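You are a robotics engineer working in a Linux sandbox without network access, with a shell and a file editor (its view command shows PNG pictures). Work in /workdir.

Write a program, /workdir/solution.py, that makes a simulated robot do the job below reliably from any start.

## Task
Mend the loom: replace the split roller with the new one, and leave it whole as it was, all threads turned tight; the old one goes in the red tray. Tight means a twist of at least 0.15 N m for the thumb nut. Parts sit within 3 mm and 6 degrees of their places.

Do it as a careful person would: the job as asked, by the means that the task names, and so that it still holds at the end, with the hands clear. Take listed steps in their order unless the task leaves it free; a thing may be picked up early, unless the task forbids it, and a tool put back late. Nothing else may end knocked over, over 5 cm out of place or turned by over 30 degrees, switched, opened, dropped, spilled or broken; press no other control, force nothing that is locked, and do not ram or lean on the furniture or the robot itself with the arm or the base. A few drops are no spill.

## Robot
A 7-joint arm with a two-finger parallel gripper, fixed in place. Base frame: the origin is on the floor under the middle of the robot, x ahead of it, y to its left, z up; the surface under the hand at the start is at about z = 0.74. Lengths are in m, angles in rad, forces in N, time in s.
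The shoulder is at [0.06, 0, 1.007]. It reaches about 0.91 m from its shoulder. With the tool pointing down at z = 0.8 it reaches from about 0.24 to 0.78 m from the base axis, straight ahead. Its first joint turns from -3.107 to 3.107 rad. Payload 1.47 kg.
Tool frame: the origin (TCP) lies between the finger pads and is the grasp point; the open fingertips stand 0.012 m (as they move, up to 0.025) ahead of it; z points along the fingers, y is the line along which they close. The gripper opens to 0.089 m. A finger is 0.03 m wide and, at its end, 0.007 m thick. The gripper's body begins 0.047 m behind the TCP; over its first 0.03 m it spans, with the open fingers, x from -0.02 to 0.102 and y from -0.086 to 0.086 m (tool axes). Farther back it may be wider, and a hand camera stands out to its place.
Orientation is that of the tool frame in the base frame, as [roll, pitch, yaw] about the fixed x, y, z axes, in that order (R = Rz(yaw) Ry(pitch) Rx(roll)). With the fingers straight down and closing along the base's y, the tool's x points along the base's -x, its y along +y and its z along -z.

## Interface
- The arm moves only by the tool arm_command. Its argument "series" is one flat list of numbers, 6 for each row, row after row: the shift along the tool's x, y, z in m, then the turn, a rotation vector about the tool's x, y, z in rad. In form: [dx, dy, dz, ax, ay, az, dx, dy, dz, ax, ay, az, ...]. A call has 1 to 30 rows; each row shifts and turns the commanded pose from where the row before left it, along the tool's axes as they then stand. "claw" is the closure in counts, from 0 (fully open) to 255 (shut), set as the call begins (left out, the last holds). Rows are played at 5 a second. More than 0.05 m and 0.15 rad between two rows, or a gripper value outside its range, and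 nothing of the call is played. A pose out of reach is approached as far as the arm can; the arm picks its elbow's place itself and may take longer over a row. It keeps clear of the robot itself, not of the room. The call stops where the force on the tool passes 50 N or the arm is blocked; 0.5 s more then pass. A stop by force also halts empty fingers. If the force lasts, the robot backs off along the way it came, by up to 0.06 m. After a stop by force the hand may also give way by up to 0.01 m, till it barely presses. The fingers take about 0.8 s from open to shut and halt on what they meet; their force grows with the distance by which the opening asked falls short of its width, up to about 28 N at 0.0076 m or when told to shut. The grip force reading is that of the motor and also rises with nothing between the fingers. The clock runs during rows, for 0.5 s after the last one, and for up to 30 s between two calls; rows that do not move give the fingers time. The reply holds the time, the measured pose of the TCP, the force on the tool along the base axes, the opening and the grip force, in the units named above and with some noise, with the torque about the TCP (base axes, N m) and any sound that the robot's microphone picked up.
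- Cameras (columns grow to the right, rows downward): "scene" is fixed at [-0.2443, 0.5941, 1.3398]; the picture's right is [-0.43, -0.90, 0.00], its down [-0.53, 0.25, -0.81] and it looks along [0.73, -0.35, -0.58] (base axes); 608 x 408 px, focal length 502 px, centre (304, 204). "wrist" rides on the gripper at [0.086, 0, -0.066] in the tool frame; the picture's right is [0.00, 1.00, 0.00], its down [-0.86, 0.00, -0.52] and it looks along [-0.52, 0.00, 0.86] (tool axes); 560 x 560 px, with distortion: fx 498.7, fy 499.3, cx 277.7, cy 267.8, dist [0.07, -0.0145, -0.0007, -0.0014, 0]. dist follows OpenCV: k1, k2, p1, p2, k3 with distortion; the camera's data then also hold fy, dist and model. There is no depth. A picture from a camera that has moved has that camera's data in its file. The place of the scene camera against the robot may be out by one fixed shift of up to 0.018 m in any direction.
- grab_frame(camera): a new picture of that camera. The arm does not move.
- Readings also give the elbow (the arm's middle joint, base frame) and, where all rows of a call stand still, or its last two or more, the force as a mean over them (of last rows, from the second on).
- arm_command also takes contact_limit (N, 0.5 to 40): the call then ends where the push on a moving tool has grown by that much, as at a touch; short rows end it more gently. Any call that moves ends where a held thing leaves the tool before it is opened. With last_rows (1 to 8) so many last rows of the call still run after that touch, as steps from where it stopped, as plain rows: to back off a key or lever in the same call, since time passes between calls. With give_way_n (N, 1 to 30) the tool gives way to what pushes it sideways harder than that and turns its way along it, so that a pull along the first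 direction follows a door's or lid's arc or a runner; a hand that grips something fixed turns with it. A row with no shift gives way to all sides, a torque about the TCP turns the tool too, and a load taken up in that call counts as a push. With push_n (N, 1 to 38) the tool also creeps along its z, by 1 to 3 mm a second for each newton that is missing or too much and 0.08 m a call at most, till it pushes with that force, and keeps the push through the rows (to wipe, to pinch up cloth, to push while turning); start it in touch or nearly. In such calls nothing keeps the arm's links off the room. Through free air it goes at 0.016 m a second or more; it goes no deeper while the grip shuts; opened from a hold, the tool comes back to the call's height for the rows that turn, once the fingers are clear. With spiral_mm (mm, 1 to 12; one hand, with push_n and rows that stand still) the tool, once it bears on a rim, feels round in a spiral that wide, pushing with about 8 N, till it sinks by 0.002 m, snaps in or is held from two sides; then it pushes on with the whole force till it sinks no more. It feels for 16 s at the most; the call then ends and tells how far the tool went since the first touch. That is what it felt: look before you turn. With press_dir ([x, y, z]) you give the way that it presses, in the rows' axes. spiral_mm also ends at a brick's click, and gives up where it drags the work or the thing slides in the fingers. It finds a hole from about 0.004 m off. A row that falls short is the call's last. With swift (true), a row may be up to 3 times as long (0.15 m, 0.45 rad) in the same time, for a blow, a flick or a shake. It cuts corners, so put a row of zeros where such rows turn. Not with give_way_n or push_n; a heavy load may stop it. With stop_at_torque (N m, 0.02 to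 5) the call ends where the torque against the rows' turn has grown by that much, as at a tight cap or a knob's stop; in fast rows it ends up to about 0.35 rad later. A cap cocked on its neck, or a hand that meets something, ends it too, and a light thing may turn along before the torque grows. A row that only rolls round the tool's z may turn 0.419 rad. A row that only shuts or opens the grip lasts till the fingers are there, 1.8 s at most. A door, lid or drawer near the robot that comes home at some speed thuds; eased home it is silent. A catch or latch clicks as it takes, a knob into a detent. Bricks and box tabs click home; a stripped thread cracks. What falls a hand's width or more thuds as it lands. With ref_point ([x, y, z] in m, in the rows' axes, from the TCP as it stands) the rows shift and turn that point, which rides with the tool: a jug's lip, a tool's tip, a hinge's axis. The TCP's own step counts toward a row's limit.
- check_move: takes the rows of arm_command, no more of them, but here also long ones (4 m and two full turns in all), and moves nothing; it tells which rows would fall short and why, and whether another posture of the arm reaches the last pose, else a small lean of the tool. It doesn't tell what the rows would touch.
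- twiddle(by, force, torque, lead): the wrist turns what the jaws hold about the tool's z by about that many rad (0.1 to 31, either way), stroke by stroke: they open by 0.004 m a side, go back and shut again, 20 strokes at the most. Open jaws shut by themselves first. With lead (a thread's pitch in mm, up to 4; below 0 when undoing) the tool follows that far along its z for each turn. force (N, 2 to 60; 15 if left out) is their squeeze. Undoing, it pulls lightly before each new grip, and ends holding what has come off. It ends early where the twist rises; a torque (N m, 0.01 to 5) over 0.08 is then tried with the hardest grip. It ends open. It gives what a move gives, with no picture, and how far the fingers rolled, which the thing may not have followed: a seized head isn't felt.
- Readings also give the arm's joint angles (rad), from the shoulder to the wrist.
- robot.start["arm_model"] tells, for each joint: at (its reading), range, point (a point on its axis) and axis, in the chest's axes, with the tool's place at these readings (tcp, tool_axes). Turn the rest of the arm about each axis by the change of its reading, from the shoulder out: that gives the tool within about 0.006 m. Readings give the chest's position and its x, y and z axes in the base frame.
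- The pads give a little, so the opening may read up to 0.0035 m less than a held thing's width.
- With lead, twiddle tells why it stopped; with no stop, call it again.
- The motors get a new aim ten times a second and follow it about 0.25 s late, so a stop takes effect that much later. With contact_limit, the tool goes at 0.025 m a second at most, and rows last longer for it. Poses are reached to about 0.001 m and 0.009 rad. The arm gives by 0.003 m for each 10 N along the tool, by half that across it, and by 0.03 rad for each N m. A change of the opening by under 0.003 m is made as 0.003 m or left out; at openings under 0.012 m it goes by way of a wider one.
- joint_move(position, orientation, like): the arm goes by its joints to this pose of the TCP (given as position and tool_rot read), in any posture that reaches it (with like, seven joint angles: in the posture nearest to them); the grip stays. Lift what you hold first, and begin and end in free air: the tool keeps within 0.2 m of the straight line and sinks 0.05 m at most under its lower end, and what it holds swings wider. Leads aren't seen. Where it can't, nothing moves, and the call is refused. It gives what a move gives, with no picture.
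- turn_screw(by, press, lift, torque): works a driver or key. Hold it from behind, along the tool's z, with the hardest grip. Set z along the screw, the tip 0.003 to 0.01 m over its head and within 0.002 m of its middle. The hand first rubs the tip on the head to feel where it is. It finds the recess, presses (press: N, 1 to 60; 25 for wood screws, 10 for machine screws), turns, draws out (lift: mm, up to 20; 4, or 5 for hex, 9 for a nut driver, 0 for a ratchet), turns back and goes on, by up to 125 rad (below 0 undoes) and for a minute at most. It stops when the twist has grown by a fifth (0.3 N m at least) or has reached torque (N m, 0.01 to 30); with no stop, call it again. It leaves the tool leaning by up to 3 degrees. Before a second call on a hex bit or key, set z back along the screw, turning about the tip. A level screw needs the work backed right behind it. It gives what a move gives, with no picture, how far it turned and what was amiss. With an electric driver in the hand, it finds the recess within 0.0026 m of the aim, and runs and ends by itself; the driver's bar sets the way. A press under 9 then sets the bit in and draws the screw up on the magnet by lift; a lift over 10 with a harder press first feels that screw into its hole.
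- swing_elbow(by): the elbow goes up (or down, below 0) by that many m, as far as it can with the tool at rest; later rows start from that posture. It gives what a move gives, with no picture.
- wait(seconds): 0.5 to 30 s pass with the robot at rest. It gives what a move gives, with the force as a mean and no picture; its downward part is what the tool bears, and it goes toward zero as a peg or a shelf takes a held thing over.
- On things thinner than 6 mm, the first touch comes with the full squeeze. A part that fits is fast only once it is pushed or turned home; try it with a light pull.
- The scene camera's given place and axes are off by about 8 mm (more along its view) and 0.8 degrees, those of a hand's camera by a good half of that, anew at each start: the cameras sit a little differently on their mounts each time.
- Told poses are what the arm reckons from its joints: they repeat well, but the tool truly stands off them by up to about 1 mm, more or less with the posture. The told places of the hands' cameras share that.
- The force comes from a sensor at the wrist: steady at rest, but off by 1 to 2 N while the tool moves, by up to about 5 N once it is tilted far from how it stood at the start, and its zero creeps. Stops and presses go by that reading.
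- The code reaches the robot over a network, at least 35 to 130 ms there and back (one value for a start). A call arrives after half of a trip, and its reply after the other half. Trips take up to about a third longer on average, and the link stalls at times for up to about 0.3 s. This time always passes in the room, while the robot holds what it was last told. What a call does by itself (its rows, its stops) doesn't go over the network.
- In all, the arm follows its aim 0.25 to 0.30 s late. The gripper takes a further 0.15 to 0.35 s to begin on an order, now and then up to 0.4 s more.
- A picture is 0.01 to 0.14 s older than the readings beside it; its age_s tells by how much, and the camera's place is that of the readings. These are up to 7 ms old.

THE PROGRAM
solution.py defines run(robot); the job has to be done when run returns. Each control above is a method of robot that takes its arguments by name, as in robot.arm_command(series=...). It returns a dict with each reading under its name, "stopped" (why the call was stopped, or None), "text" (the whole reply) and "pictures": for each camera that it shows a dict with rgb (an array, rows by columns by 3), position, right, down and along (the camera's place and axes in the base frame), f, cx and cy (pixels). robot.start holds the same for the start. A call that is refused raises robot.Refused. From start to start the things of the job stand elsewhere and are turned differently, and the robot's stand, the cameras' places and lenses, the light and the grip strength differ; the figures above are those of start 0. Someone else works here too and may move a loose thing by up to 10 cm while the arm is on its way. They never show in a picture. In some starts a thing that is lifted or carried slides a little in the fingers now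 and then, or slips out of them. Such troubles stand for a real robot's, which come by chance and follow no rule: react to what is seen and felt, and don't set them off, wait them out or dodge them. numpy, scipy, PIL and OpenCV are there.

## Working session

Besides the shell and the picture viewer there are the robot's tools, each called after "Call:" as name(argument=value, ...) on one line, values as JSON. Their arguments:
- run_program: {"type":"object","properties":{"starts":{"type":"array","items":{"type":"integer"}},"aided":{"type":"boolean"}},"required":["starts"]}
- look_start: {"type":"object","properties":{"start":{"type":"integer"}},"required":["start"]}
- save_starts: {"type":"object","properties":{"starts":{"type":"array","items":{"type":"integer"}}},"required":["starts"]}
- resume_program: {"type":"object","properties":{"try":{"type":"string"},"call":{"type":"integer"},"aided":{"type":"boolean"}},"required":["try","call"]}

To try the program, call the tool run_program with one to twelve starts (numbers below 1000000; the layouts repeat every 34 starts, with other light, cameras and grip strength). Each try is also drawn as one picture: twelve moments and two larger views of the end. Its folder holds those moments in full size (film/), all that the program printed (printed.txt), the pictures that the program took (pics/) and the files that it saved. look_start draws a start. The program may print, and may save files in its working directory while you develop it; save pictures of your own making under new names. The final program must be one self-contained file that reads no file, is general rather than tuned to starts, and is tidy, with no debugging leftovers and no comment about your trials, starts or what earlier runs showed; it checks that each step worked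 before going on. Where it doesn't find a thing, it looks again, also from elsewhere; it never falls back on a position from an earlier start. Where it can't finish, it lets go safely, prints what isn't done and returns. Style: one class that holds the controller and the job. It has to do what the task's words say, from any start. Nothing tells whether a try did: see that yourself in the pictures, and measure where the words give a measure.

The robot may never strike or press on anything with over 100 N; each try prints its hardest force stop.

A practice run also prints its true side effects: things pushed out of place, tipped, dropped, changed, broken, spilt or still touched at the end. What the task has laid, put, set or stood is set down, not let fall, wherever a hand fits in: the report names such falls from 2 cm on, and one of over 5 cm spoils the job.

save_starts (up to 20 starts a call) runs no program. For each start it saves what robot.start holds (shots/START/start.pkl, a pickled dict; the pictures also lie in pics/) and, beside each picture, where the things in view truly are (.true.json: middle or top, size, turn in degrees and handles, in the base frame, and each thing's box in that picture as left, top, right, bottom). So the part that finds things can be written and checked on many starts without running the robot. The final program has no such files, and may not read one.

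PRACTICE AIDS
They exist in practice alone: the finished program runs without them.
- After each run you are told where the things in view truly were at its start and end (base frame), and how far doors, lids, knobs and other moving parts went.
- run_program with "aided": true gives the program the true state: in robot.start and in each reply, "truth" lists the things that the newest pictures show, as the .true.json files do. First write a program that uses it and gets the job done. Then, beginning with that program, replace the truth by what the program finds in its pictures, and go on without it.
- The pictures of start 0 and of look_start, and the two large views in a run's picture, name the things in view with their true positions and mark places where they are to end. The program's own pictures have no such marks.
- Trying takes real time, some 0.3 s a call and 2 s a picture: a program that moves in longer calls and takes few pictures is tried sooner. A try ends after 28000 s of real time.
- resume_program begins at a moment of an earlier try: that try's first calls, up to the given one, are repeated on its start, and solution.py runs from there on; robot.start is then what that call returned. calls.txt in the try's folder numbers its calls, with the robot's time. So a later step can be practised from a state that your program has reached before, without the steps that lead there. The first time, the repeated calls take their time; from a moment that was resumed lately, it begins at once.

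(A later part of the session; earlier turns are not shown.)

View /workdir/view/b.png

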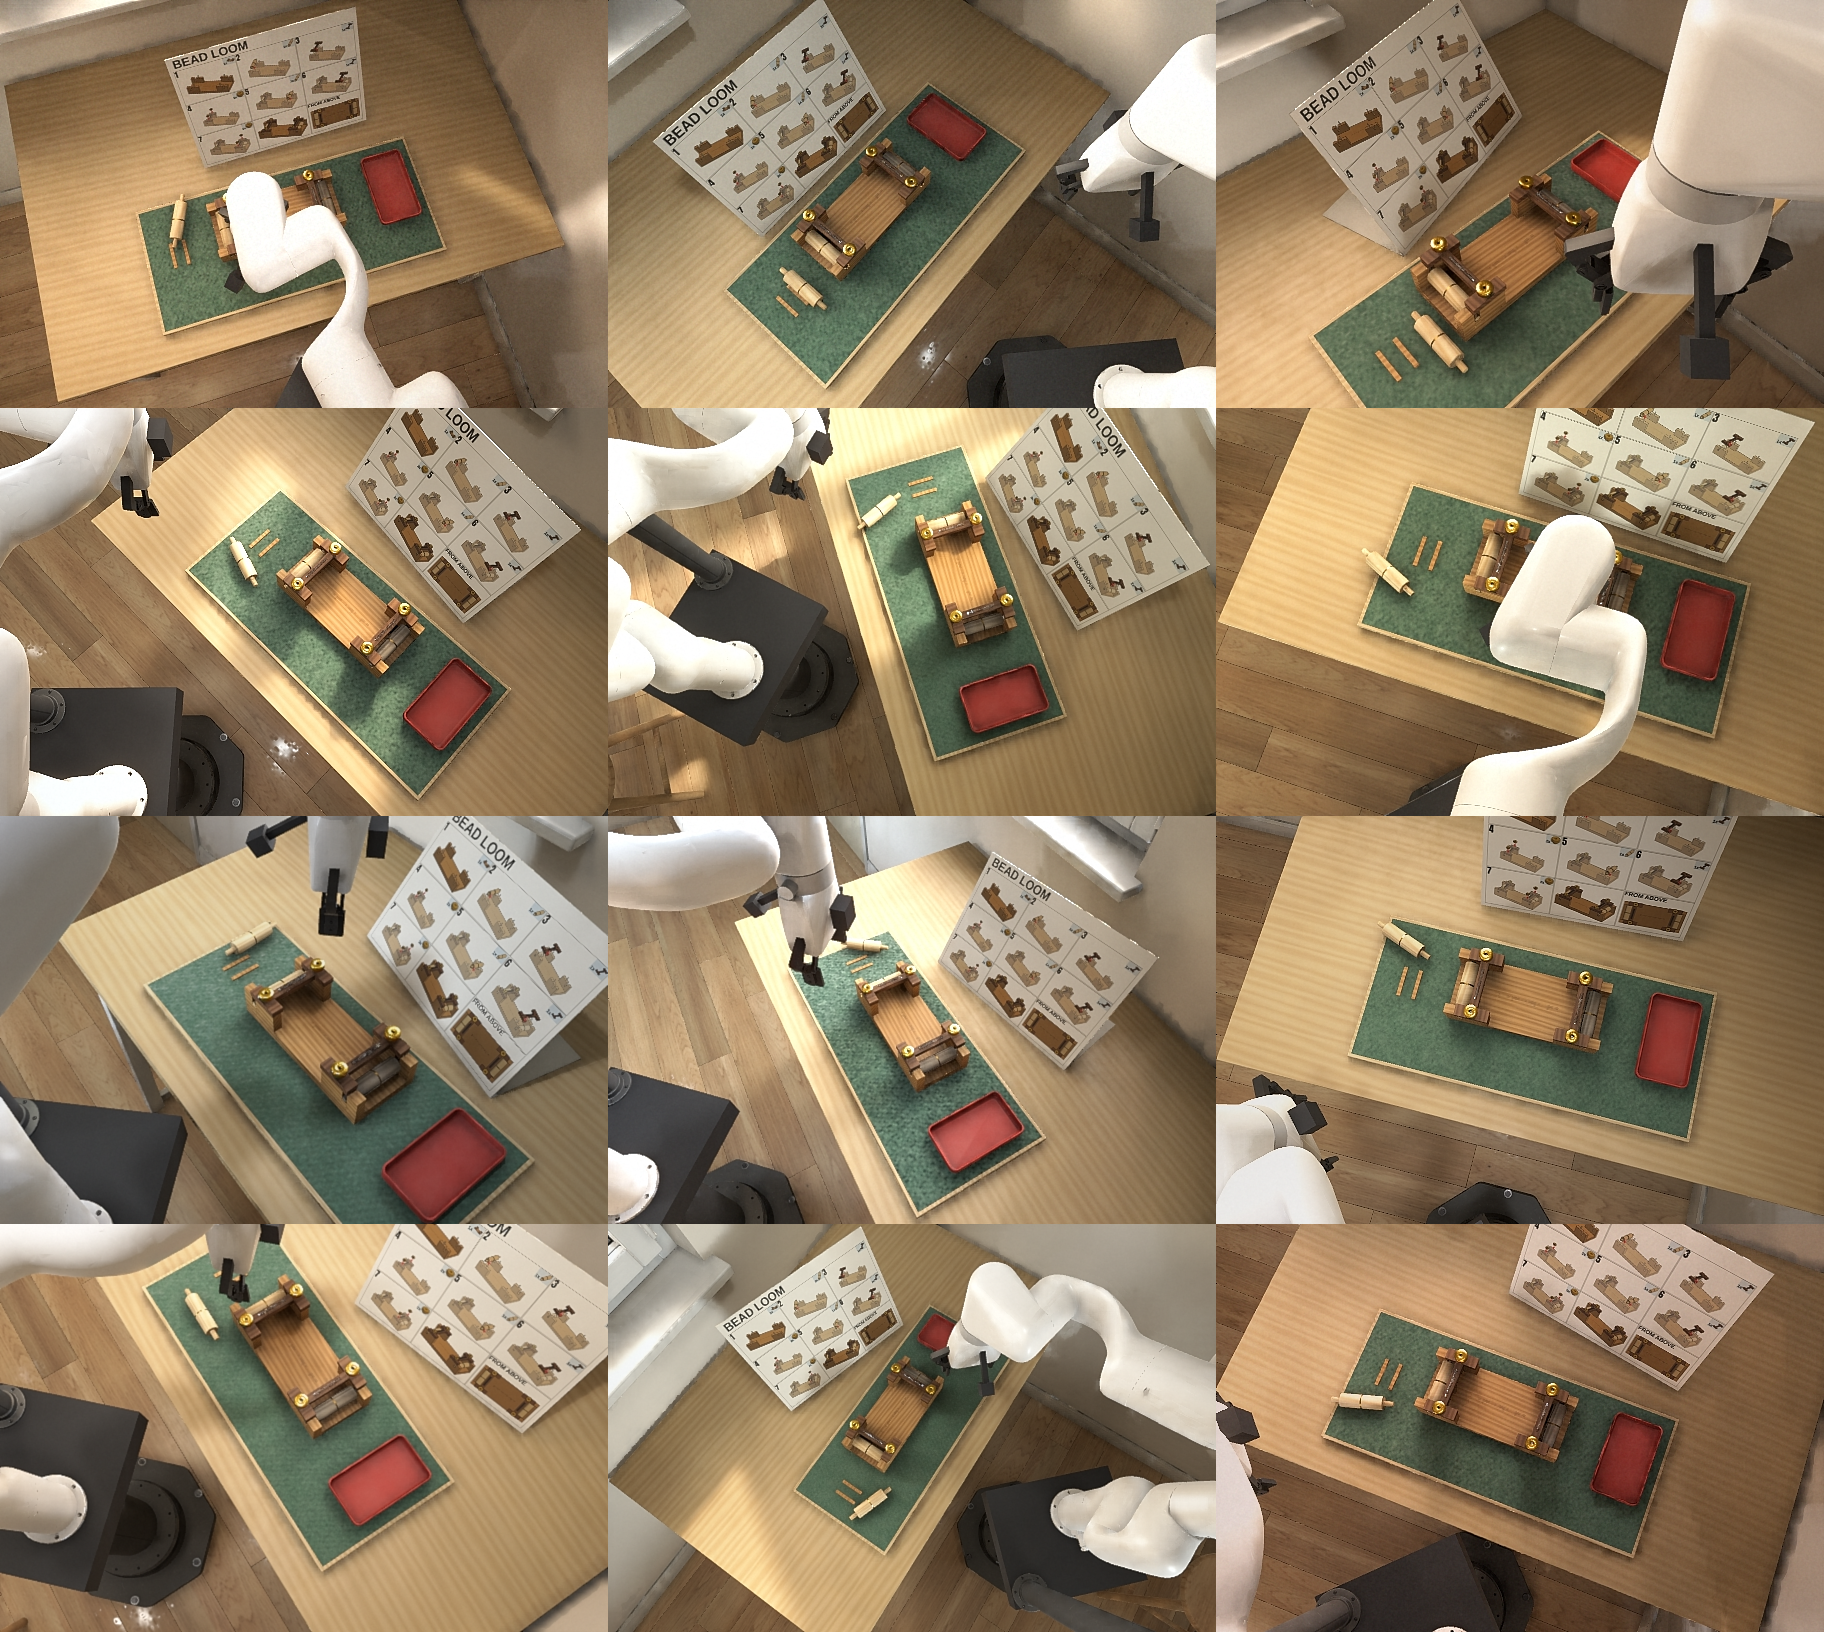

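View /workdir/view/c.png

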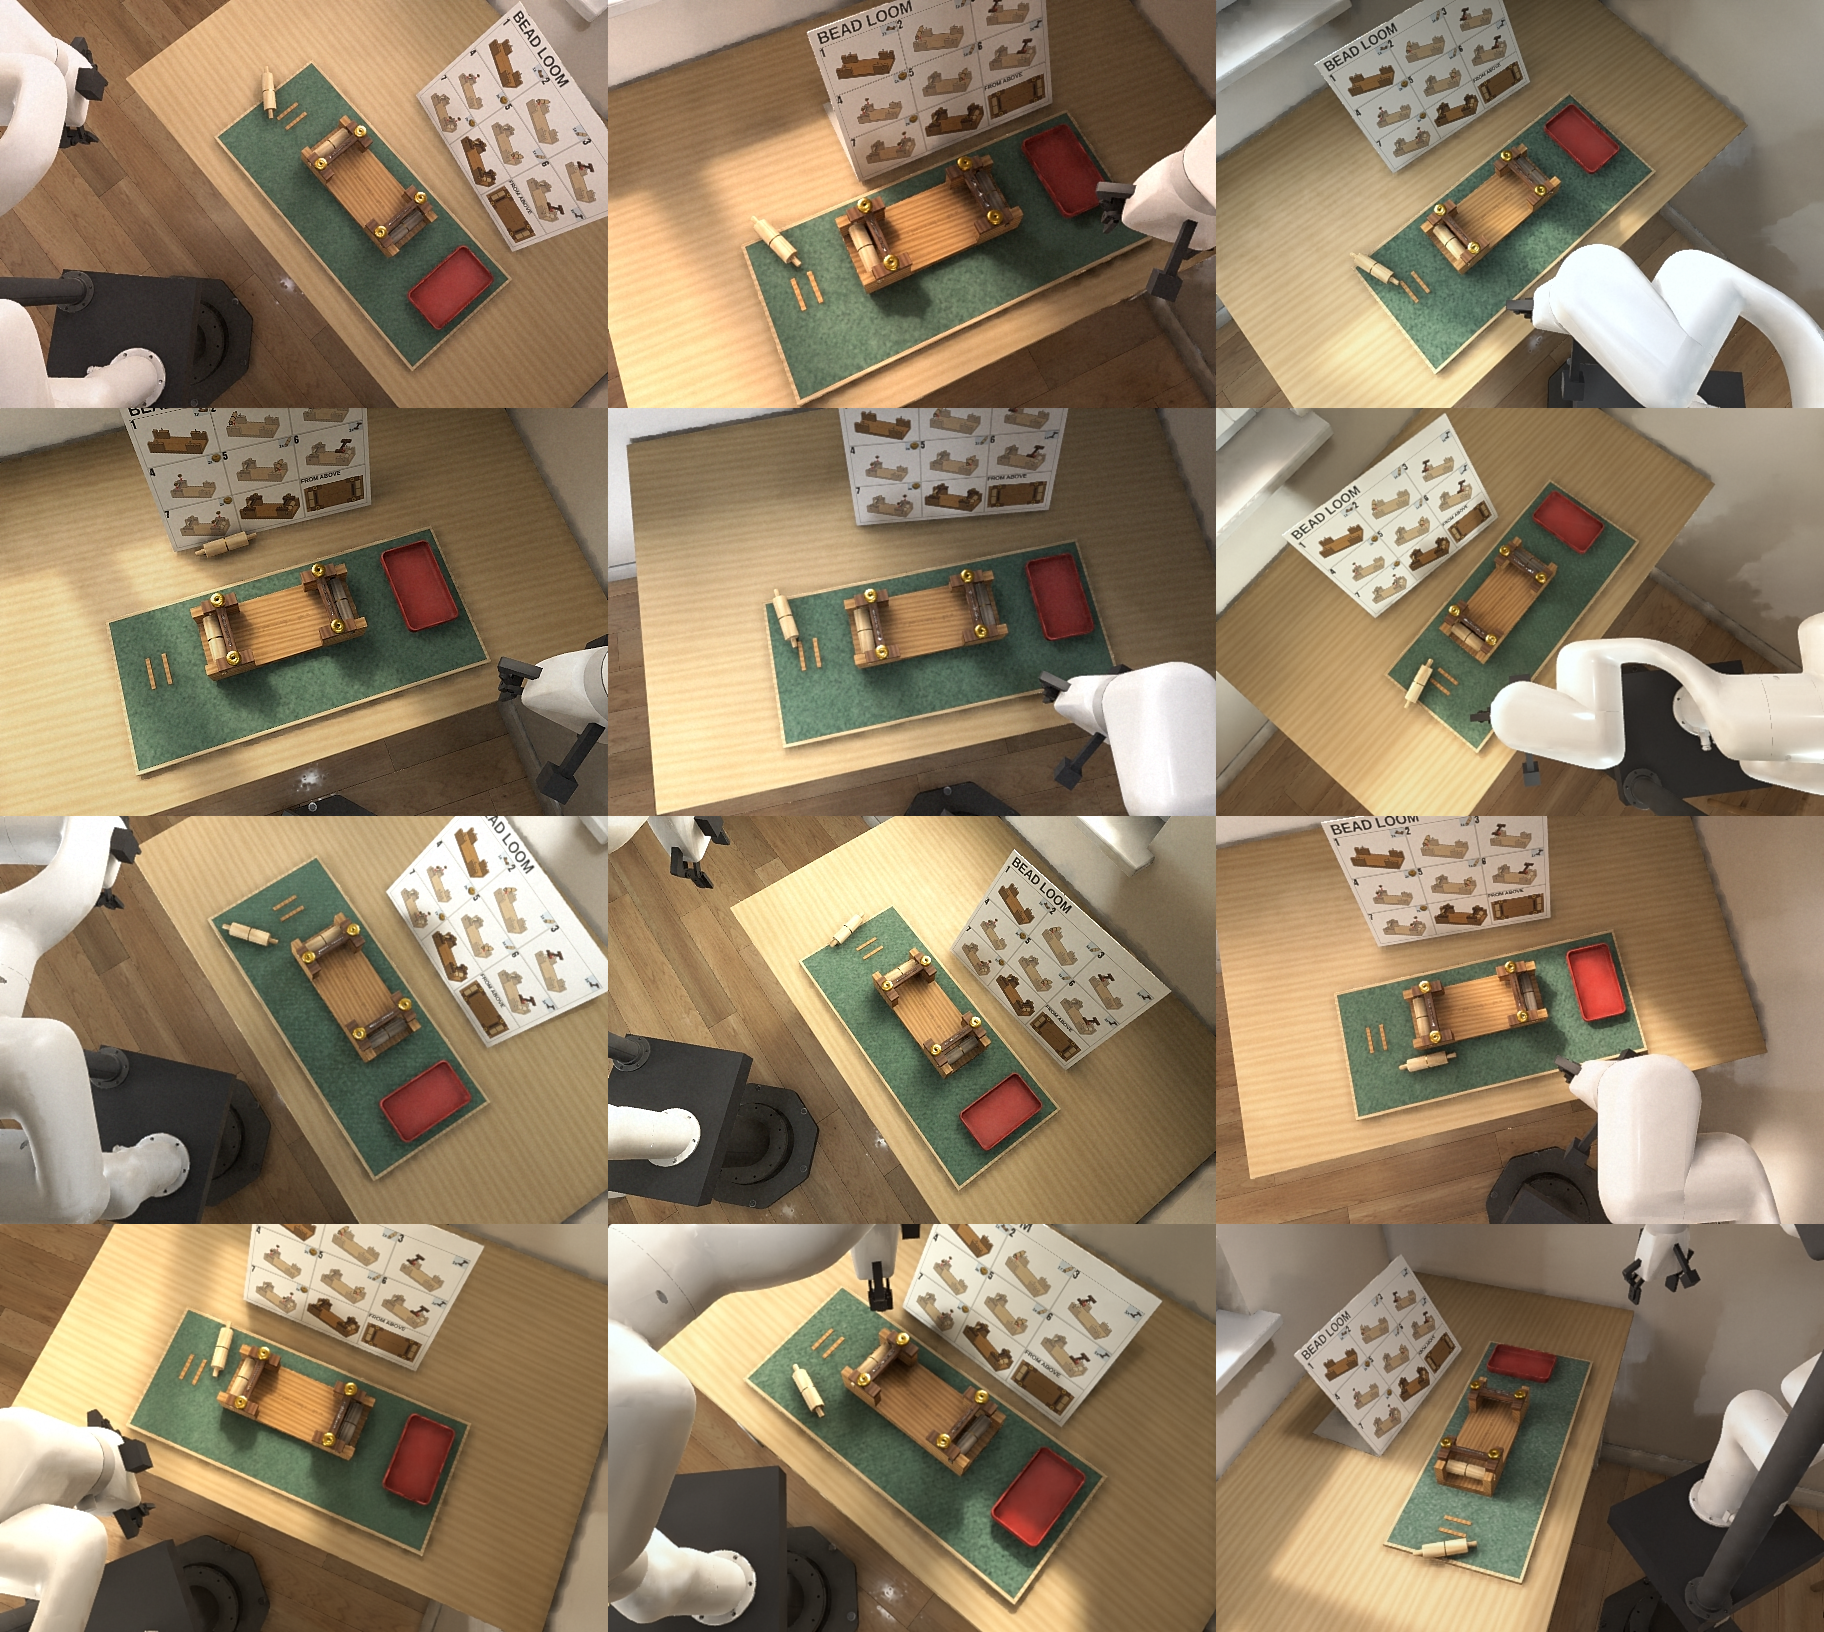

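```bash
cd /workdir; for s in 1 2; do python3 -c "
import json
for c in ('scene','wrist'):
  print(c)
  for t in json.load(open('shots/$s/pics/000_'+c+'.true.json'))['things']: print(t)
"; done
```

```text
scene
{'name': 'roller', 'centre': [0.399, 0.499, 0.793], 'size': [0.128, 0.028, 0.028], 'yaw': 45.0, 'tilt': 6, 'foot_top_z': [0.778, 0.808], 'box': [216, 178, 246, 217]}
{'name': 'spring bar', 'centre': [0.418, 0.48, 0.823], 'size': [0.064, 0.132, 0.018], 'yaw': -45.0, 'tilt': 0, 'foot_top_z': [0.814, 0.832], 'box': [211, 159, 263, 217]}
{'name': 'roller', 'centre': [0.25, 0.523, 0.766], 'size': [0.128, 0.028, 0.028], 'yaw': 86.0, 'tilt': 0, 'foot_top_z': [0.752, 0.78], 'box': [186, 243, 236, 262]}
{'name': 'spring bar', 'centre': [0.551, 0.347, 0.823], 'size': [0.064, 0.132, 0.018], 'yaw': -45.0, 'tilt': 0, 'foot_top_z': [0.814, 0.832], 'box': [274, 116, 325, 173]}
{'name': 'thumb nut', 'centre': [0.379, 0.441, 0.834], 'size': [0.026, 0.026, 0.016], 'yaw': -45.0, 'tilt': 0, 'foot_top_z': [0.826, 0.842], 'box': [243, 199, 254, 210]}
{'name': 'thumb nut', 'centre': [0.457, 0.519, 0.834], 'size': [0.026, 0.026, 0.016], 'yaw': -45.0, 'tilt': 0, 'foot_top_z': [0.826, 0.842], 'box': [217, 163, 229, 174]}
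{'name': 'thumb nut', 'centre': [0.512, 0.308, 0.834], 'size': [0.026, 0.026, 0.016], 'yaw': -45.0, 'tilt': 0, 'foot_top_z': [0.826, 0.842], 'box': [307, 155, 318, 166]}
{'name': 'thumb nut', 'centre': [0.59, 0.386, 0.834], 'size': [0.026, 0.026, 0.016], 'yaw': -45.0, 'tilt': 0, 'foot_top_z': [0.826, 0.842], 'box': [281, 119, 292, 130]}
{'name': 'split roller', 'centre': [0.569, 0.329, 0.793], 'size': [0.128, 0.028, 0.028], 'yaw': 45.0, 'tilt': 6, 'foot_top_z': [0.778, 0.808], 'box': [294, 125, 324, 163]}
{'name': 'scrap tray', 'top': [0.679, 0.212, 0.756], 'size': [0.094, 0.164], 'yaw': -45.0}
wrist
{'name': 'roller', 'centre': [0.399, 0.499, 0.793], 'size': [0.128, 0.028, 0.028], 'yaw': 45.0, 'tilt': 6, 'foot_top_z': [0.778, 0.808]}
{'name': 'spring bar', 'centre': [0.418, 0.48, 0.823], 'size': [0.064, 0.132, 0.018], 'yaw': -45.0, 'tilt': 0, 'foot_top_z': [0.814, 0.832]}
{'name': 'roller', 'centre': [0.25, 0.523, 0.766], 'size': [0.128, 0.028, 0.028], 'yaw': 86.0, 'tilt': 0, 'foot_top_z': [0.752, 0.78]}
{'name': 'spring bar', 'centre': [0.551, 0.347, 0.823], 'size': [0.064, 0.132, 0.018], 'yaw': -45.0, 'tilt': 0, 'foot_top_z': [0.814, 0.832]}
{'name': 'thumb nut', 'centre': [0.379, 0.441, 0.834], 'size': [0.026, 0.026, 0.016], 'yaw': -45.0, 'tilt': 0, 'foot_top_z': [0.826, 0.842]}
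{'name': 'thumb nut', 'centre': [0.457, 0.519, 0.834], 'size': [0.026, 0.026, 0.016], 'yaw': -45.0, 'tilt': 0, 'foot_top_z': [0.826, 0.842]}
{'name': 'thumb nut', 'centre': [0.512, 0.308, 0.834], 'size': [0.026, 0.026, 0.016], 'yaw': -45.0, 'tilt': 0, 'foot_top_z': [0.826, 0.842]}
{'name': 'thumb nut', 'centre': [0.59, 0.386, 0.834], 'size': [0.026, 0.026, 0.016], 'yaw': -45.0, 'tilt': 0, 'foot_top_z': [0.826, 0.842]}
{'name': 'split roller', 'centre': [0.569, 0.329, 0.793], 'size': [0.128, 0.028, 0.028], 'yaw': 45.0, 'tilt': 6, 'foot_top_z': [0.778, 0.808]}
{'name': 'scrap tray', 'top': [0.679, 0.212, 0.756], 'size': [0.094, 0.164], 'yaw': -45.0}
scene
{'name': 'roller', 'centre': [0.4, 0.569, 0.793], 'size': [0.128, 0.028, 0.028], 'yaw': 45.0, 'tilt': 0, 'foot_top_z': [0.779, 0.807], 'box': [263, 146, 302, 188]}
{'name': 'spring bar', 'centre': [0.418, 0.551, 0.823], 'size': [0.064, 0.132, 0.018], 'yaw': -45.0, 'tilt': 0, 'foot_top_z': [0.814, 0.832], 'box': [261, 135, 327, 202]}
{'name': 'roller', 'centre': [0.284, 0.597, 0.766], 'size': [0.128, 0.028, 0.028], 'yaw': 4.0, 'tilt': 0, 'foot_top_z': [0.752, 0.78], 'box': [202, 152, 261, 170]}
{'name': 'spring bar', 'centre': [0.551, 0.418, 0.823], 'size': [0.064, 0.132, 0.018], 'yaw': -45.0, 'tilt': 0, 'foot_top_z': [0.814, 0.832], 'box': [332, 192, 399, 262]}
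{'name': 'thumb nut', 'centre': [0.379, 0.512, 0.834], 'size': [0.026, 0.026, 0.016], 'yaw': -45.0, 'tilt': 0, 'foot_top_z': [0.826, 0.842], 'box': [270, 178, 282, 191]}
{'name': 'thumb nut', 'centre': [0.457, 0.59, 0.834], 'size': [0.026, 0.026, 0.016], 'yaw': -45.0, 'tilt': 0, 'foot_top_z': [0.826, 0.842], 'box': [305, 139, 318, 153]}
{'name': 'thumb nut', 'centre': [0.512, 0.379, 0.834], 'size': [0.026, 0.026, 0.016], 'yaw': -45.0, 'tilt': 0, 'foot_top_z': [0.826, 0.842], 'box': [342, 238, 356, 252]}
{'name': 'thumb nut', 'centre': [0.59, 0.457, 0.834], 'size': [0.026, 0.026, 0.016], 'yaw': -45.0, 'tilt': 0, 'foot_top_z': [0.826, 0.842], 'box': [377, 197, 391, 210]}
{'name': 'split roller', 'centre': [0.569, 0.4, 0.793], 'size': [0.128, 0.028, 0.028], 'yaw': 45.0, 'tilt': 0, 'foot_top_z': [0.779, 0.807], 'box': [352, 217, 392, 262]}
{'name': 'scrap tray', 'top': [0.679, 0.283, 0.756], 'size': [0.094, 0.164], 'yaw': -45.0}
{'name': 'green project board', 'centre': [0.474, 0.445, 0.748], 'size': [0.68, 0.3, 0.016], 'yaw': -45.0, 'tilt': 0, 'foot_top_z': [0.74, 0.756], 'box': [163, 85, 495, 391]}
{'name': 'loom frame', 'centre': [0.484, 0.484, 0.793], 'size': [0.296, 0.128, 0.083], 'yaw': -45.0, 'tilt': 0, 'foot_top_z': [0.752, 0.835], 'box': [254, 132, 406, 273]}
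{'name': 'red tray', 'centre': [0.679, 0.283, 0.763], 'size': [0.1, 0.17, 0.022], 'yaw': -45.0, 'tilt': 0, 'foot_top_z': [0.752, 0.774], 'box': [389, 247, 476, 340]}
wrist
{'name': 'roller', 'centre': [0.4, 0.569, 0.793], 'size': [0.128, 0.028, 0.028], 'yaw': 45.0, 'tilt': 0, 'foot_top_z': [0.779, 0.807]}
{'name': 'spring bar', 'centre': [0.418, 0.551, 0.823], 'size': [0.064, 0.132, 0.018], 'yaw': -45.0, 'tilt': 0, 'foot_top_z': [0.814, 0.832]}
{'name': 'roller', 'centre': [0.284, 0.597, 0.766], 'size': [0.128, 0.028, 0.028], 'yaw': 4.0, 'tilt': 0, 'foot_top_z': [0.752, 0.78]}
{'name': 'spring bar', 'centre': [0.551, 0.418, 0.823], 'size': [0.064, 0.132, 0.018], 'yaw': -45.0, 'tilt': 0, 'foot_top_z': [0.814, 0.832], 'box': [417, 250, 573, 403]}
{'name': 'thumb nut', 'centre': [0.379, 0.512, 0.834], 'size': [0.026, 0.026, 0.016], 'yaw': -45.0, 'tilt': 0, 'foot_top_z': [0.826, 0.842]}
{'name': 'thumb nut', 'centre': [0.457, 0.59, 0.834], 'size': [0.026, 0.026, 0.016], 'yaw': -45.0, 'tilt': 0, 'foot_top_z': [0.826, 0.842]}
{'name': 'thumb nut', 'centre': [0.512, 0.379, 0.834], 'size': [0.026, 0.026, 0.016], 'yaw': -45.0, 'tilt': 0, 'foot_top_z': [0.826, 0.842], 'box': [451, 285, 493, 321]}
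{'name': 'thumb nut', 'centre': [0.59, 0.457, 0.834], 'size': [0.026, 0.026, 0.016], 'yaw': -45.0, 'tilt': 0, 'foot_top_z': [0.826, 0.842], 'box': [533, 369, 573, 402]}
{'name': 'split roller', 'centre': [0.569, 0.4, 0.793], 'size': [0.128, 0.028, 0.028], 'yaw': 45.0, 'tilt': 0, 'foot_top_z': [0.779, 0.807], 'box': [414, 279, 510, 375]}
{'name': 'scrap tray', 'top': [0.679, 0.283, 0.756], 'size': [0.094, 0.164], 'yaw': -45.0}
{'name': 'green project board', 'centre': [0.474, 0.445, 0.748], 'size': [0.68, 0.3, 0.016], 'yaw': -45.0, 'tilt': 0, 'foot_top_z': [0.74, 0.756], 'box': [123, -33, 578, 481]}
{'name': 'loom frame', 'centre': [0.484, 0.484, 0.793], 'size': [0.296, 0.128, 0.083], 'yaw': -45.0, 'tilt': 0, 'foot_top_z': [0.752, 0.835], 'box': [382, 133, 573, 395]}
{'name': 'red tray', 'centre': [0.679, 0.283, 0.763], 'size': [0.1, 0.17, 0.022], 'yaw': -45.0, 'tilt': 0, 'foot_top_z': [0.752, 0.774], 'box': [224, 320, 407, 466]}
```

```bash
cd /workdir; cat > tab.py <<'E'
import json,pickle,numpy as np
for s in range(34):
    T={}
    for c in ('scene','wrist'):
        for t in json.load(open(f'shots/{s}/pics/000_{c}.true.json'))['things']:
            T[(t['name'],tuple(t.get('centre',t.get('top'))))]=t
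    T=list(T.values())
    d=pickle.load(open(f'shots/{s}/start.pkl','rb'))
    N=np.array([t['centre'] for t in T if t['name']=='thumb nut'])
    B=[t for t in T if t['name']=='spring bar']
    c=N.mean(0);c[2]=0;yaw=B[0]['yaw'];a=np.radians(yaw);R=np.array([[np.cos(a),np.sin(a),0],[-np.sin(a),np.cos(a),0],[0,0,1]])
    def loc(t): return np.round((R@(np.array(t.get('centre',t.get('top')))-c))*1000).astype(int).tolist()
    o=f"{s:2d} tcp {np.round(d['position'],2).tolist()} {np.round(d['tool_rot'],1).tolist()} loom {np.round(c[:2],3).tolist()} {yaw:.0f} n{len(N)} z{N[0,2]} r={np.hypot(*c[:2]):.2f}"
    for t in T:
        if t['name'] in('roller','split roller','scrap tray','leaflet'):
            if t['name']=='roller' and abs(loc(t)[2]-N[0,2]*1000+41)<5: continue
            o+=f"|{t['name'][:3]} {loc(t)} {t['yaw']-yaw:.0f} t{t.get('tilt','')}"
    print(o, set(t['name'] for t in T)-{'roller','split roller','red tray','leaflet','green project board','loom frame','thumb nut','spring bar','scrap tray'} or '')
E
python3 tab.py; python3 - <<'E'
import pickle,numpy as np
for s in range(0,34,3):
    d=pickle.load(open(f'/workdir/shots/{s}/start.pkl','rb'))
    w=d['pictures']['wrist']
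    from scipy.spatial.transform import Rotation as Ro
    R=Ro.from_euler('xyz',d['tool_rot']).as_matrix()
    print(s,d['joint angles'],d['chest position'],np.round(R.T@(w['position']-d['position']),4),np.round(R.T@w['along'],3),w['f'],w['rgb'].shape,d['grip_width'],d['pictures']['scene']['position'],d['pictures']['scene']['f'], list(d['pictures']['scene'].keys())[7:])
E
```

```text
 0 tcp [0.42, 0.33, 1.07] [3.1, 0.0, 3.1] loom [0.449, 0.378] -45 n4 z0.834 r=0.59|rol [-222, -113, 766] -44 t9|spl [120, 0, 793] 90 t6|scr [280, -5, 756] 0 t|lea [94, 253, 873] 6 t0 
 1 tcp [0.43, -0.04, 1.05] [3.1, 0.0, 3.1] loom [0.485, 0.414] -45 n4 z0.834 r=0.64|rol [-243, -88, 766] 131 t0|spl [120, 0, 793] 90 t6|scr [280, -5, 756] 0 t 
 2 tcp [0.4, 0.24, 1.06] [-3.1, 0.0, 3.1] loom [0.485, 0.484] -45 n4 z0.834 r=0.69|rol [-221, -62, 766] 49 t0|spl [120, 0, 793] 90 t0|scr [280, -5, 756] 0 t 
 3 tcp [0.47, 0.22, 1.09] [3.1, 0.0, -3.1] loom [0.485, 0.343] -45 n4 z0.834 r=0.59|rol [-208, -112, 766] 200 t9|spl [120, 0, 793] 90 t6|scr [280, -5, 756] 0 t 
 4 tcp [0.2, 0.32, 1.02] [3.1, 0.0, 3.1] loom [0.52, 0.378] -45 n4 z0.834 r=0.64|rol [-217, 28, 766] 137 t0|spl [121, 0, 793] 90 t0|scr [280, -5, 756] 0 t 
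 5 tcp [0.19, 0.38, 1.07] [-3.1, 0.0, -3.1] loom [0.449, 0.378] -45 n4 z0.834 r=0.59|rol [-261, 56, 766] 44 t9|spl [120, 0, 793] 90 t6|scr [280, -5, 756] 0 t 
 6 tcp [0.11, 0.43, 1.08] [-3.1, -0.0, 3.1] loom [0.52, 0.449] -45 n4 z0.834 r=0.69|rol [-289, -44, 766] 68 t0|spl [121, 0, 793] 90 t0|scr [280, -5, 756] 0 t 
 7 tcp [0.45, 0.1, 1.03] [-3.1, 0.0, -3.1] loom [0.449, 0.52] -45 n4 z0.834 r=0.69|rol [-236, 35, 766] 161 t0|spl [120, 0, 793] 90 t0|scr [280, -5, 756] 0 t 
 8 tcp [0.1, 0.43, 1.08] [3.1, 0.0, 3.1] loom [0.52, 0.378] -45 n4 z0.834 r=0.64|rol [-334, 16, 763] 177 t13|spl [120, 0, 793] 90 t6|scr [280, -5, 756] 0 t 
 9 tcp [0.43, 0.18, 1.05] [3.1, 0.0, -3.1] loom [0.414, 0.414] -45 n4 z0.834 r=0.58|rol [-301, 11, 766] -69 t9|spl [120, 0, 793] 90 t6|scr [280, -5, 756] 0 t 
10 tcp [0.3, 0.36, 1.07] [-3.1, 0.0, 3.1] loom [0.414, 0.414] -45 n4 z0.834 r=0.58|rol [-223, 61, 766] 68 t9|spl [120, 0, 793] 90 t6|scr [280, -5, 756] 0 t 
11 tcp [0.38, 0.11, 1.08] [-3.1, 0.0, -3.1] loom [0.485, 0.484] -45 n4 z0.834 r=0.69|rol [-208, -18, 766] -89 t0|spl [120, 0, 793] 90 t0|scr [280, -5, 756] 0 t 
12 tcp [0.22, 0.33, 1.1] [3.1, -0.0, 3.1] loom [0.485, 0.484] -45 n4 z0.834 r=0.69|rol [-179, -40, 766] -90 t0|spl [120, 0, 793] 90 t0|scr [280, -5, 756] 0 t 
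13 tcp [0.19, 0.47, 1.1] [3.1, 0.0, -3.1] loom [0.52, 0.378] -45 n4 z0.834 r=0.64|rol [-236, -81, 766] -18 t9|spl [120, 0, 793] 90 t6|scr [280, -5, 756] 0 t 
14 tcp [0.1, 0.39, 1.01] [3.1, 0.0, 3.1] loom [0.414, 0.414] -45 n4 z0.834 r=0.58|rol [-207, -132, 766] 114 t9|spl [120, 0, 793] 90 t6|scr [280, -5, 756] 0 t 
15 tcp [0.39, 0.36, 1.01] [3.1, 0.0, -3.1] loom [0.449, 0.449] -45 n4 z0.834 r=0.63|rol [-296, -74, 766] 156 t9|spl [120, 0, 793] 90 t6|scr [280, -6, 756] 0 t|lea [100, 245, 873] -2 t0 
16 tcp [0.38, 0.38, 1.07] [-3.1, 0.0, -3.1] loom [0.378, 0.378] -45 n4 z0.834 r=0.54|rol [-284, 42, 766] -85 t9|spl [120, 0, 793] 90 t6|scr [280, -5, 756] 0 t|lea [64, 289, 873] -13 t0 
17 tcp [0.38, 0.37, 1.09] [3.1, 0.0, -3.1] loom [0.485, 0.484] -45 n4 z0.834 r=0.69|rol [-284, 22, 766] -129 t9|spl [120, 0, 793] 90 t6|scr [280, -5, 756] 0 t 
18 tcp [0.06, 0.47, 1.02] [3.1, -0.0, -3.1] loom [0.449, 0.52] -45 n4 z0.834 r=0.69|rol [-273, 65, 766] 159 t9|spl [120, 0, 793] 90 t6|scr [280, -5, 756] 0 t 
19 tcp [0.38, 0.37, 1.08] [3.1, 0.0, 3.1] loom [0.449, 0.378] -45 n4 z0.834 r=0.59|rol [-189, -112, 766] 179 t9|spl [120, 0, 793] 90 t6|scr [280, -5, 756] 0 t 
20 tcp [0.42, 0.24, 1.01] [-3.1, -0.0, 3.1] loom [0.414, 0.414] -45 n4 z0.834 r=0.58|rol [-232, -81, 766] 161 t34|spl [120, 0, 793] 90 t6|scr [280, -5, 756] 0 t|lea [82, 293, 873] -16 t0 
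21 tcp [0.0, 0.42, 1.1] [3.1, 0.0, -3.1] loom [0.343, 0.414] -45 n4 z0.834 r=0.54|rol [-263, -89, 766] 16 t9|spl [120, 0, 793] 90 t6|scr [280, -5, 756] 0 t 
22 tcp [0.04, 0.47, 1.08] [3.1, 0.0, -3.1] loom [0.52, 0.449] -45 n4 z0.834 r=0.69|rol [-316, -22, 766] -34 t9|spl [120, 0, 793] 90 t6|scr [280, -5, 756] 0 t 
23 tcp [0.43, 0.16, 1.06] [3.1, 0.0, -3.1] loom [0.449, 0.449] -45 n4 z0.834 r=0.63|rol [-258, 90, 766] -69 t9|spl [120, 0, 793] 90 t6|scr [280, -6, 756] 0 t 
24 tcp [0.24, 0.27, 1.07] [-3.1, 0.0, -3.1] loom [0.485, 0.414] -45 n4 z0.834 r=0.64|rol [-281, 74, 766] -73 t9|spl [120, 0, 793] 90 t6|scr [280, -5, 756] 0 t 
25 tcp [0.43, -0.01, 1.08] [-3.1, -0.0, 3.1] loom [0.449, 0.378] -45 n4 z0.834 r=0.59|rol [-53, 199, 754] 2 t9|spl [121, 0, 793] 90 t0|scr [280, -5, 756] 0 t 
26 tcp [0.41, 0.17, 1.01] [-3.1, 0.0, 3.1] loom [0.449, 0.449] -45 n4 z0.834 r=0.63|rol [-273, 66, 766] 99 t0|spl [120, 0, 793] 90 t6|scr [280, -6, 756] 0 t 
27 tcp [0.11, 0.42, 1.02] [3.1, 0.0, -3.1] loom [0.378, 0.449] -45 n4 z0.834 r=0.59|rol [-280, 28, 766] 13 t27|spl [120, 0, 793] 90 t5|scr [280, -5, 756] 0 t 
28 tcp [-0.03, 0.47, 1.06] [-3.1, 0.0, 3.1] loom [0.378, 0.449] -45 n4 z0.834 r=0.59|rol [-229, -122, 766] 39 t9|spl [120, 0, 793] 90 t6|scr [280, -5, 756] 0 t 
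29 tcp [0.16, 0.49, 1.1] [3.1, 0.0, -3.1] loom [0.59, 0.378] -45 n4 z0.834 r=0.70|rol [-314, -33, 766] 106 t9|spl [120, 0, 793] 90 t5|scr [280, -5, 756] 0 t 
30 tcp [0.41, 0.24, 1.06] [-3.1, 0.0, -3.1] loom [0.449, 0.52] -45 n4 z0.834 r=0.69|rol [-134, -94, 766] 0 t9|spl [120, 0, 793] 90 t6|scr [280, -5, 756] 0 t 
31 tcp [0.24, 0.3, 1.07] [3.1, 0.0, 3.1] loom [0.52, 0.378] -45 n4 z0.834 r=0.64|rol [-198, 50, 766] -79 t0|spl [121, 0, 793] 90 t0|scr [280, -5, 756] 0 t 
32 tcp [0.39, 0.36, 1.1] [3.1, 0.0, 3.1] loom [0.449, 0.308] -45 n4 z0.834 r=0.54|rol [-192, -121, 766] 159 t9|spl [120, 0, 793] 90 t6|scr [280, -5, 756] 0 t|lea [30, 246, 873] -2 t0 
33 tcp [0.4, -0.01, 1.08] [-3.1, 0.0, -3.1] loom [0.449, 0.378] -45 n4 z0.834 r=0.59|rol [-300, -18, 766] -63 t0|spl [121, 0, 793] 90 t0|scr [280, -5, 756] 0 t 
0 [0.712, 0.03, 0.033, 1.724, -0.003, 1.384, -2.398] [-0.0, -0.0001, 1.0069] [ 0.0871  0.0004 -0.0658] [-0.517 -0.     0.856] 498.7 (560, 560, 3) 0.0888 [-0.2443  0.5941  1.3398] 502.1 ['age_s', 'rgb']
3 [0.482, -0.028, 0.007, 1.709, 0.0, 1.459, -2.655] [0.0001, -0.0, 1.007] [ 0.0862 -0.0004 -0.0658] [-0.517  0.001  0.856] 498.7 (560, 560, 3) 0.0888 [0.2035 0.2476 1.7106] 400.9 ['age_s', 'rgb']
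6 [1.429, -0.148, 0.016, 1.888, 0.003, 1.403, -1.695] [0.0001, -0.0001, 1.007] [ 0.0871 -0.0001 -0.0657] [-0.518 -0.     0.855] 498.7 (560, 560, 3) 0.089 [0.3903 0.2643 1.7409] 461.5 ['age_s', 'rgb']
9 [1.335, -0.349, -0.754, 2.058, -0.243, 1.351, -2.477] [-0.0, 0.0, 1.007] [ 0.0872 -0.0004 -0.0661] [-0.516 -0.001  0.856] 498.7 (560, 560, 3) 0.0889 [0.1461 0.4618 1.7349] 351.4 ['age_s', 'rgb']
12 [1.122, -0.37, -0.005, 2.019, 0.0, 1.491, -2.021] [-0.0, -0.0001, 1.0071] [ 0.086  -0.0005 -0.0658] [-0.519 -0.     0.855] 498.7 (560, 560, 3) 0.0888 [-0.014   0.4322  1.5044] 526.9 ['age_s', 'rgb']
15 [0.778, 0.031, 0.045, 1.885, -0.002, 1.225, -2.318] [0.0, 0.0001, 1.0071] [ 0.0859  0.0006 -0.0659] [-0.517  0.     0.856] 498.7 (560, 560, 3) 0.0887 [0.2825 0.2383 1.7603] 560.5 ['age_s', 'rgb']
18 [1.553, -0.017, 0.005, 1.899, 0.002, 1.26, -1.585] [-0.0, -0.0, 1.007] [ 0.086   0.0004 -0.066 ] [-0.518 -0.     0.856] 498.7 (560, 560, 3) 0.0888 [0.3359 0.3336 1.7432] 510.4 ['age_s', 'rgb']
21 [1.696, -0.192, 0.009, 1.874, 0.002, 1.459, -1.436] [0.0002, 0.0002, 1.0071] [ 0.0862 -0.0006 -0.066 ] [-0.518 -0.002  0.855] 498.7 (560, 560, 3) 0.0888 [0.2812 0.2012 1.7636] 480.6 ['age_s', 'rgb']
24 [0.995, -0.517, 0.0, 2.225, 0.0, 1.431, -2.147] [-0.0002, 0.0, 1.007] [ 0.0868  0.0003 -0.0657] [-0.516  0.001  0.856] 498.7 (560, 560, 3) 0.0888 [0.1912 0.3563 1.6988] 435.5 ['age_s', 'rgb']
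27 [1.445, -0.173, 0.005, 2.086, 0.002, 1.229, -1.691] [0.0, -0.0, 1.0071] [ 0.0859 -0.0008 -0.0659] [-0.518 -0.     0.856] 498.7 (560, 560, 3) 0.0888 [0.1224 0.4191 1.7312] 397.2 ['age_s', 'rgb']
30 [0.827, -0.202, -0.206, 1.974, -0.042, 1.367, -2.506] [0.0001, 0.0001, 1.0071] [ 0.0858 -0.0001 -0.066 ] [-0.516  0.001  0.857] 498.7 (560, 560, 3) 0.0888 [0.3413 0.3423 1.7215] 416.3 ['age_s', 'rgb']
33 [1.333, -0.895, -0.838, 2.101, -0.627, 1.705, -2.512] [-0.0001, 0.0, 1.007] [ 0.0866  0.0008 -0.0657] [-0.517 -0.     0.856] 498.7 (560, 560, 3) 0.0888 [-0.3304  0.7066  1.7717] 560.5 ['age_s', 'rgb']
```

```bash
cd /workdir; cat > base.py <<'E'
import numpy as np, cv2, pickle
from scipy.spatial.transform import Rotation as Rot

def down(yaw, tilt=0.0):
    """tool pointing down, tool x along yaw; tilt about tool y"""
    R = Rot.from_euler('xyz', [np.pi, 0, yaw]).as_matrix()
    return R @ Rot.from_rotvec([0, tilt, 0]).as_matrix()

class Base:
    def __init__(s, robot):
        s.robot = robot
        s.r = robot.start
        s.sync()
        s.n = 0
    def sync(s):
        s.p = np.array(s.r['position'], float)
        s.R = Rot.from_euler('xyz', s.r['tool_rot']).as_matrix()
    def log(s, tag):
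        r = s.r
        print(tag, 't', r['time_s'], 'p', r['position'], 'rot', r['tool_rot'], 'F', r['wrist_force'], 'T', r['ft_torque'], 'w', r['grip_width'], 'g', r['grasp_force'], 'q', r['joint angles'], 'stop', r['stopped'])
        extra=[l for l in r['text'].split('\n') if not l.split(':')[0] in ('time_s','position','tool_rot','wrist_force','ft_torque','grip_width','grasp_force','joint angles','elbow','chest position','chest axes')]
        if extra: print('   ', extra)
    def rows(s, p, R, step=0.04, astep=0.14):
        d = np.asarray(p) - s.p
        rv = Rot.from_matrix(s.R.T @ R).as_rotvec()
        n = max(1, int(np.ceil(max(np.linalg.norm(d) / step, np.linalg.norm(rv) / astep))))
        out = []; Rc = s.R.copy()
        for i in range(n):
            out.append(list(Rc.T @ d / n) + list(rv / n))
            Rc = Rc @ Rot.from_rotvec(rv / n).as_matrix()
        return out
    def move(s, p, R=None, step=0.04, tag='move', **kw):
        R = s.R if R is None else R
        rows = s.rows(p, R, step)
        for i in range(0, len(rows), 30):
            s.r = s.robot.arm_command(series=[float(x) for r in rows[i:i+30] for x in r], **kw)
            if s.r['stopped']: break
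        s.sync()
        s.log(tag)
    def jmove(s, p, R, like=None):
        kw = {} if like is None else dict(like=like)
        s.r = s.robot.joint_move(position=[float(x) for x in p], orientation=[float(x) for x in Rot.from_matrix(R).as_euler('xyz')], **kw)
        s.sync(); s.log('jmove')
    def snap(s, name, cam='wrist'):
        r = s.robot.grab_frame(camera=cam)
        pickle.dump(r, open(name + '.pkl', 'wb'))
        cv2.imwrite(name + '.png', r['pictures'][cam]['rgb'][..., ::-1])
        return r
E
cat > ex1.py <<'E'
def run(robot):
    b = Base(robot)
    T = robot.start['truth']
    print(T)
    c = np.array([0.449, 0.378, 0]); a = np.radians(-45)
    U = np.array([np.cos(a), np.sin(a), 0]); V = np.array([-np.sin(a), np.cos(a), 0]); Z = np.array([0,0,1.])
    W = lambda u, v, z: c + u*U + v*V + z*Z
    b.move(b.p, b.R); print(b.r.keys(), b.r['pictures'].keys() if 'pictures' in b.r else None)
    b.move(W(0.1,0.0,1.03), down(np.pi+0.3, -0.3)); b.snap('leaf')
    # tool x along -U  (camera over the loom's inside, looks to the end)
    b.move(W(0.10,0,0.95), down(np.radians(135))); b.snap('in_hi')
    b.move(W(0.10,0,0.885), down(np.radians(135))); b.snap('in_lo')
    b.move(W(0.17,0,0.95), down(np.radians(135), 0.54)); b.snap('top')
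    b.move(W(0.12,0,0.95), down(np.radians(90))); 
    b.move(W(0.12,-0.02,0.90), down(np.radians(45))); b.snap('side_far')
    b.move(W(0.12,0,0.95), down(np.radians(0))); 
    b.move(W(0.11,0,0.89), down(np.radians(-45))); b.snap('out_lo')
    b.move(W(0.19,0,0.85), down(np.radians(-45), -0.45)); b.snap('out_lo2')
    b.move(W(0.12,0,0.95), down(np.radians(-90))); 
    b.move(W(0.11,-0.06,0.89), down(np.radians(-130))); b.snap('side_near')
    b.move(W(0.11,-0.12,0.85), down(np.radians(-130),-0.45)); b.snap('side_near2')
    b.move(W(0.11,-0.06,0.98), down(np.radians(-130)))
E
cat base.py ex1.py > solution.py
```

```text
(no output)
```

Call:
run_program(starts=[0], aided=true)

```text
start 0: the program ran to its end; ended at 24 s after 23 calls; force stops 0; side effects: none; picture: runs/003_start0/film.png
truly, at the start (base frame, m): roller middle [0.364, 0.463, 0.793], turned 45.0 degrees; spring bar middle [0.383, 0.445, 0.823], turned -45.0 degrees; roller middle [0.212, 0.455, 0.766], turned -89.0 degrees; spring bar middle [0.515, 0.312, 0.823], turned -45.0 degrees; thumb nut middle [0.344, 0.406, 0.834], turned -45.0 degrees; thumb nut middle [0.421, 0.484, 0.834], turned -45.0 degrees; thumb nut middle [0.477, 0.273, 0.834], turned -45.0 degrees; thumb nut middle [0.554, 0.351, 0.834], turned -45.0 degrees; split roller middle [0.534, 0.294, 0.793], turned 45.0 degrees; scrap tray top [0.643, 0.177, 0.756], turned -45.0 degrees; loom frame middle [0.449, 0.378, 0.793], turned -45.0 degrees; green project board middle [0.438, 0.339, 0.748], turned -45.0 degrees; leaflet middle [0.695, 0.491, 0.873], turned -39.0 degrees; red tray middle [0.643, 0.177, 0.763], turned -45.0 degrees
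truly, at the end (base frame, m): roller middle [0.364, 0.463, 0.793], turned 45.0 degrees; spring bar middle [0.383, 0.445, 0.823], turned -45.0 degrees; roller middle [0.212, 0.455, 0.766], turned -89.0 degrees; spring bar middle [0.515, 0.312, 0.823], turned -45.0 degrees; thumb nut middle [0.344, 0.406, 0.834], turned -45.0 degrees; thumb nut middle [0.421, 0.484, 0.834], turned -45.0 degrees; thumb nut middle [0.477, 0.273, 0.834], turned -45.0 degrees; thumb nut middle [0.554, 0.351, 0.834], turned -45.0 degrees; split roller middle [0.534, 0.294, 0.793], turned 45.0 degrees; scrap tray top [0.643, 0.177, 0.756], turned -45.0 degrees; loom frame middle [0.449, 0.378, 0.793], turned -45.0 degrees; green project board middle [0.438, 0.339, 0.748], turned -45.0 degrees; red tray middle [0.643, 0.177, 0.763], turned -45.0 degrees; leaflet middle [0.695, 0.491, 0.873], turned -39.0 degrees
]"]
move t 7.2 p [0.5684, 0.2582, 0.9495] rot [-3.137, -0.538, 2.351] F [0.1, -0.1, 0.1] T [0.0, 0.02, -0.01] w 0.0888 g 0.0 q [0.3, 0.562, -0.03, 1.354, 0.476, 1.52, -2.176] stop None
    ["joints allow a turn about the tool's z of: [5.411, -0.873]"]
move t 9.2 p [0.5352, 0.2922, 0.9505] rot [-3.142, -0.002, 1.569] F [0.1, -0.6, -0.2] T [0.09, 0.02, 0.0] w 0.0888 g 0.0 q [0.691, 0.309, -0.162, 1.698, 0.056, 1.138, -1.054] stop None
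    ["joints allow a turn about the tool's z of: [4.712, -2.094]"]
move t 11.0 p [0.5189, 0.2784, 0.8996] rot [-3.138, 0.0, 0.785] F [0.1, -0.2, 0.0] T [0.02, 0.02, 0.0] w 0.0888 g 0.0 q [0.759, 0.293, -0.236, 1.876, 0.086, 0.983, -0.3] stop None
    ["joints allow a turn about the tool's z of: [3.84, -2.793]"]
move t 12.8 p [0.5334, 0.2937, 0.9503] rot [-3.142, 0.002, -0.002] F [0.0, -0.3, 0.1] T [0.04, 0.0, 0.0] w 0.0888 g 0.1 q [0.876, 0.325, -0.372, 1.696, 0.129, 1.147, 0.469] stop None
    ["joints allow a turn about the tool's z of: [3.142, -3.665]"]
move t 14.8 p [0.5272, 0.2998, 0.8897] rot [3.138, 0.0, -0.782] F [-0.1, -0.2, 0.0] T [0.03, -0.02, 0.0] w 0.0888 g 0.1 q [0.96, 0.393, -0.443, 1.798, 0.195, 0.998, 1.22] stop None
    ["joints allow a turn about the tool's z of: [2.269, -4.538]"]
move t 17.0 p [0.5834, 0.2452, 0.85] rot [-3.142, 0.445, -0.784] F [0.0, -0.3, 0.0] T [0.02, 0.02, -0.01] w 0.0888 g 0.1 q [0.525, 0.672, -0.318, 1.471, 0.595, 1.326, 0.798] stop None
    ["joints allow a turn about the tool's z of: [2.443, -4.712]"]
move t 19.1 p [0.5339, 0.2915, 0.9505] rot [-3.134, 0.005, -1.572] F [0.2, -0.2, 0.1] T [0.02, 0.02, 0.0] w 0.0888 g 0.0 q [1.059, 0.346, -0.59, 1.71, 0.211, 1.141, 1.983] stop None
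    ["joints allow a turn about the tool's z of: [1.571, -5.236]"]
move t 21.4 p [0.4843, 0.2576, 0.8903] rot [3.138, -0.001, -2.269] F [0.3, -0.1, 0.2] T [0.01, 0.04, 0.0] w 0.0888 g 0.0 q [1.194, 0.225, -0.682, 2.053, 0.18, 0.925, 2.684] stop None
    ["joints allow a turn about the tool's z of: [0.873, -5.76]"]
move t 22.9 p [0.4419, 0.2151, 0.8508] rot [-3.14, 0.452, -2.271] F [0.2, -0.2, -0.3] T [0.03, 0.01, 0.01] w 0.0888 g 0.1 q [1.288, -0.099, -0.754, 2.663, 0.572, 0.148, 2.243] stop None
    ["joints allow a turn about the tool's z of: [0.873, -6.283]"]
move t 24.4 p [0.4851, 0.2575, 0.9783] rot [-3.142, 0.0, -2.264] F [-0.2, -0.7, -0.4] T [0.09, -0.01, 0.0] w 0.0888 g 0.0 q [1.058, 0.096, -0.534, 1.908, 0.054, 1.15, 2.768] stop None
    ["joints allow a turn about the tool's z of: [0.349, -5.76]"]
```

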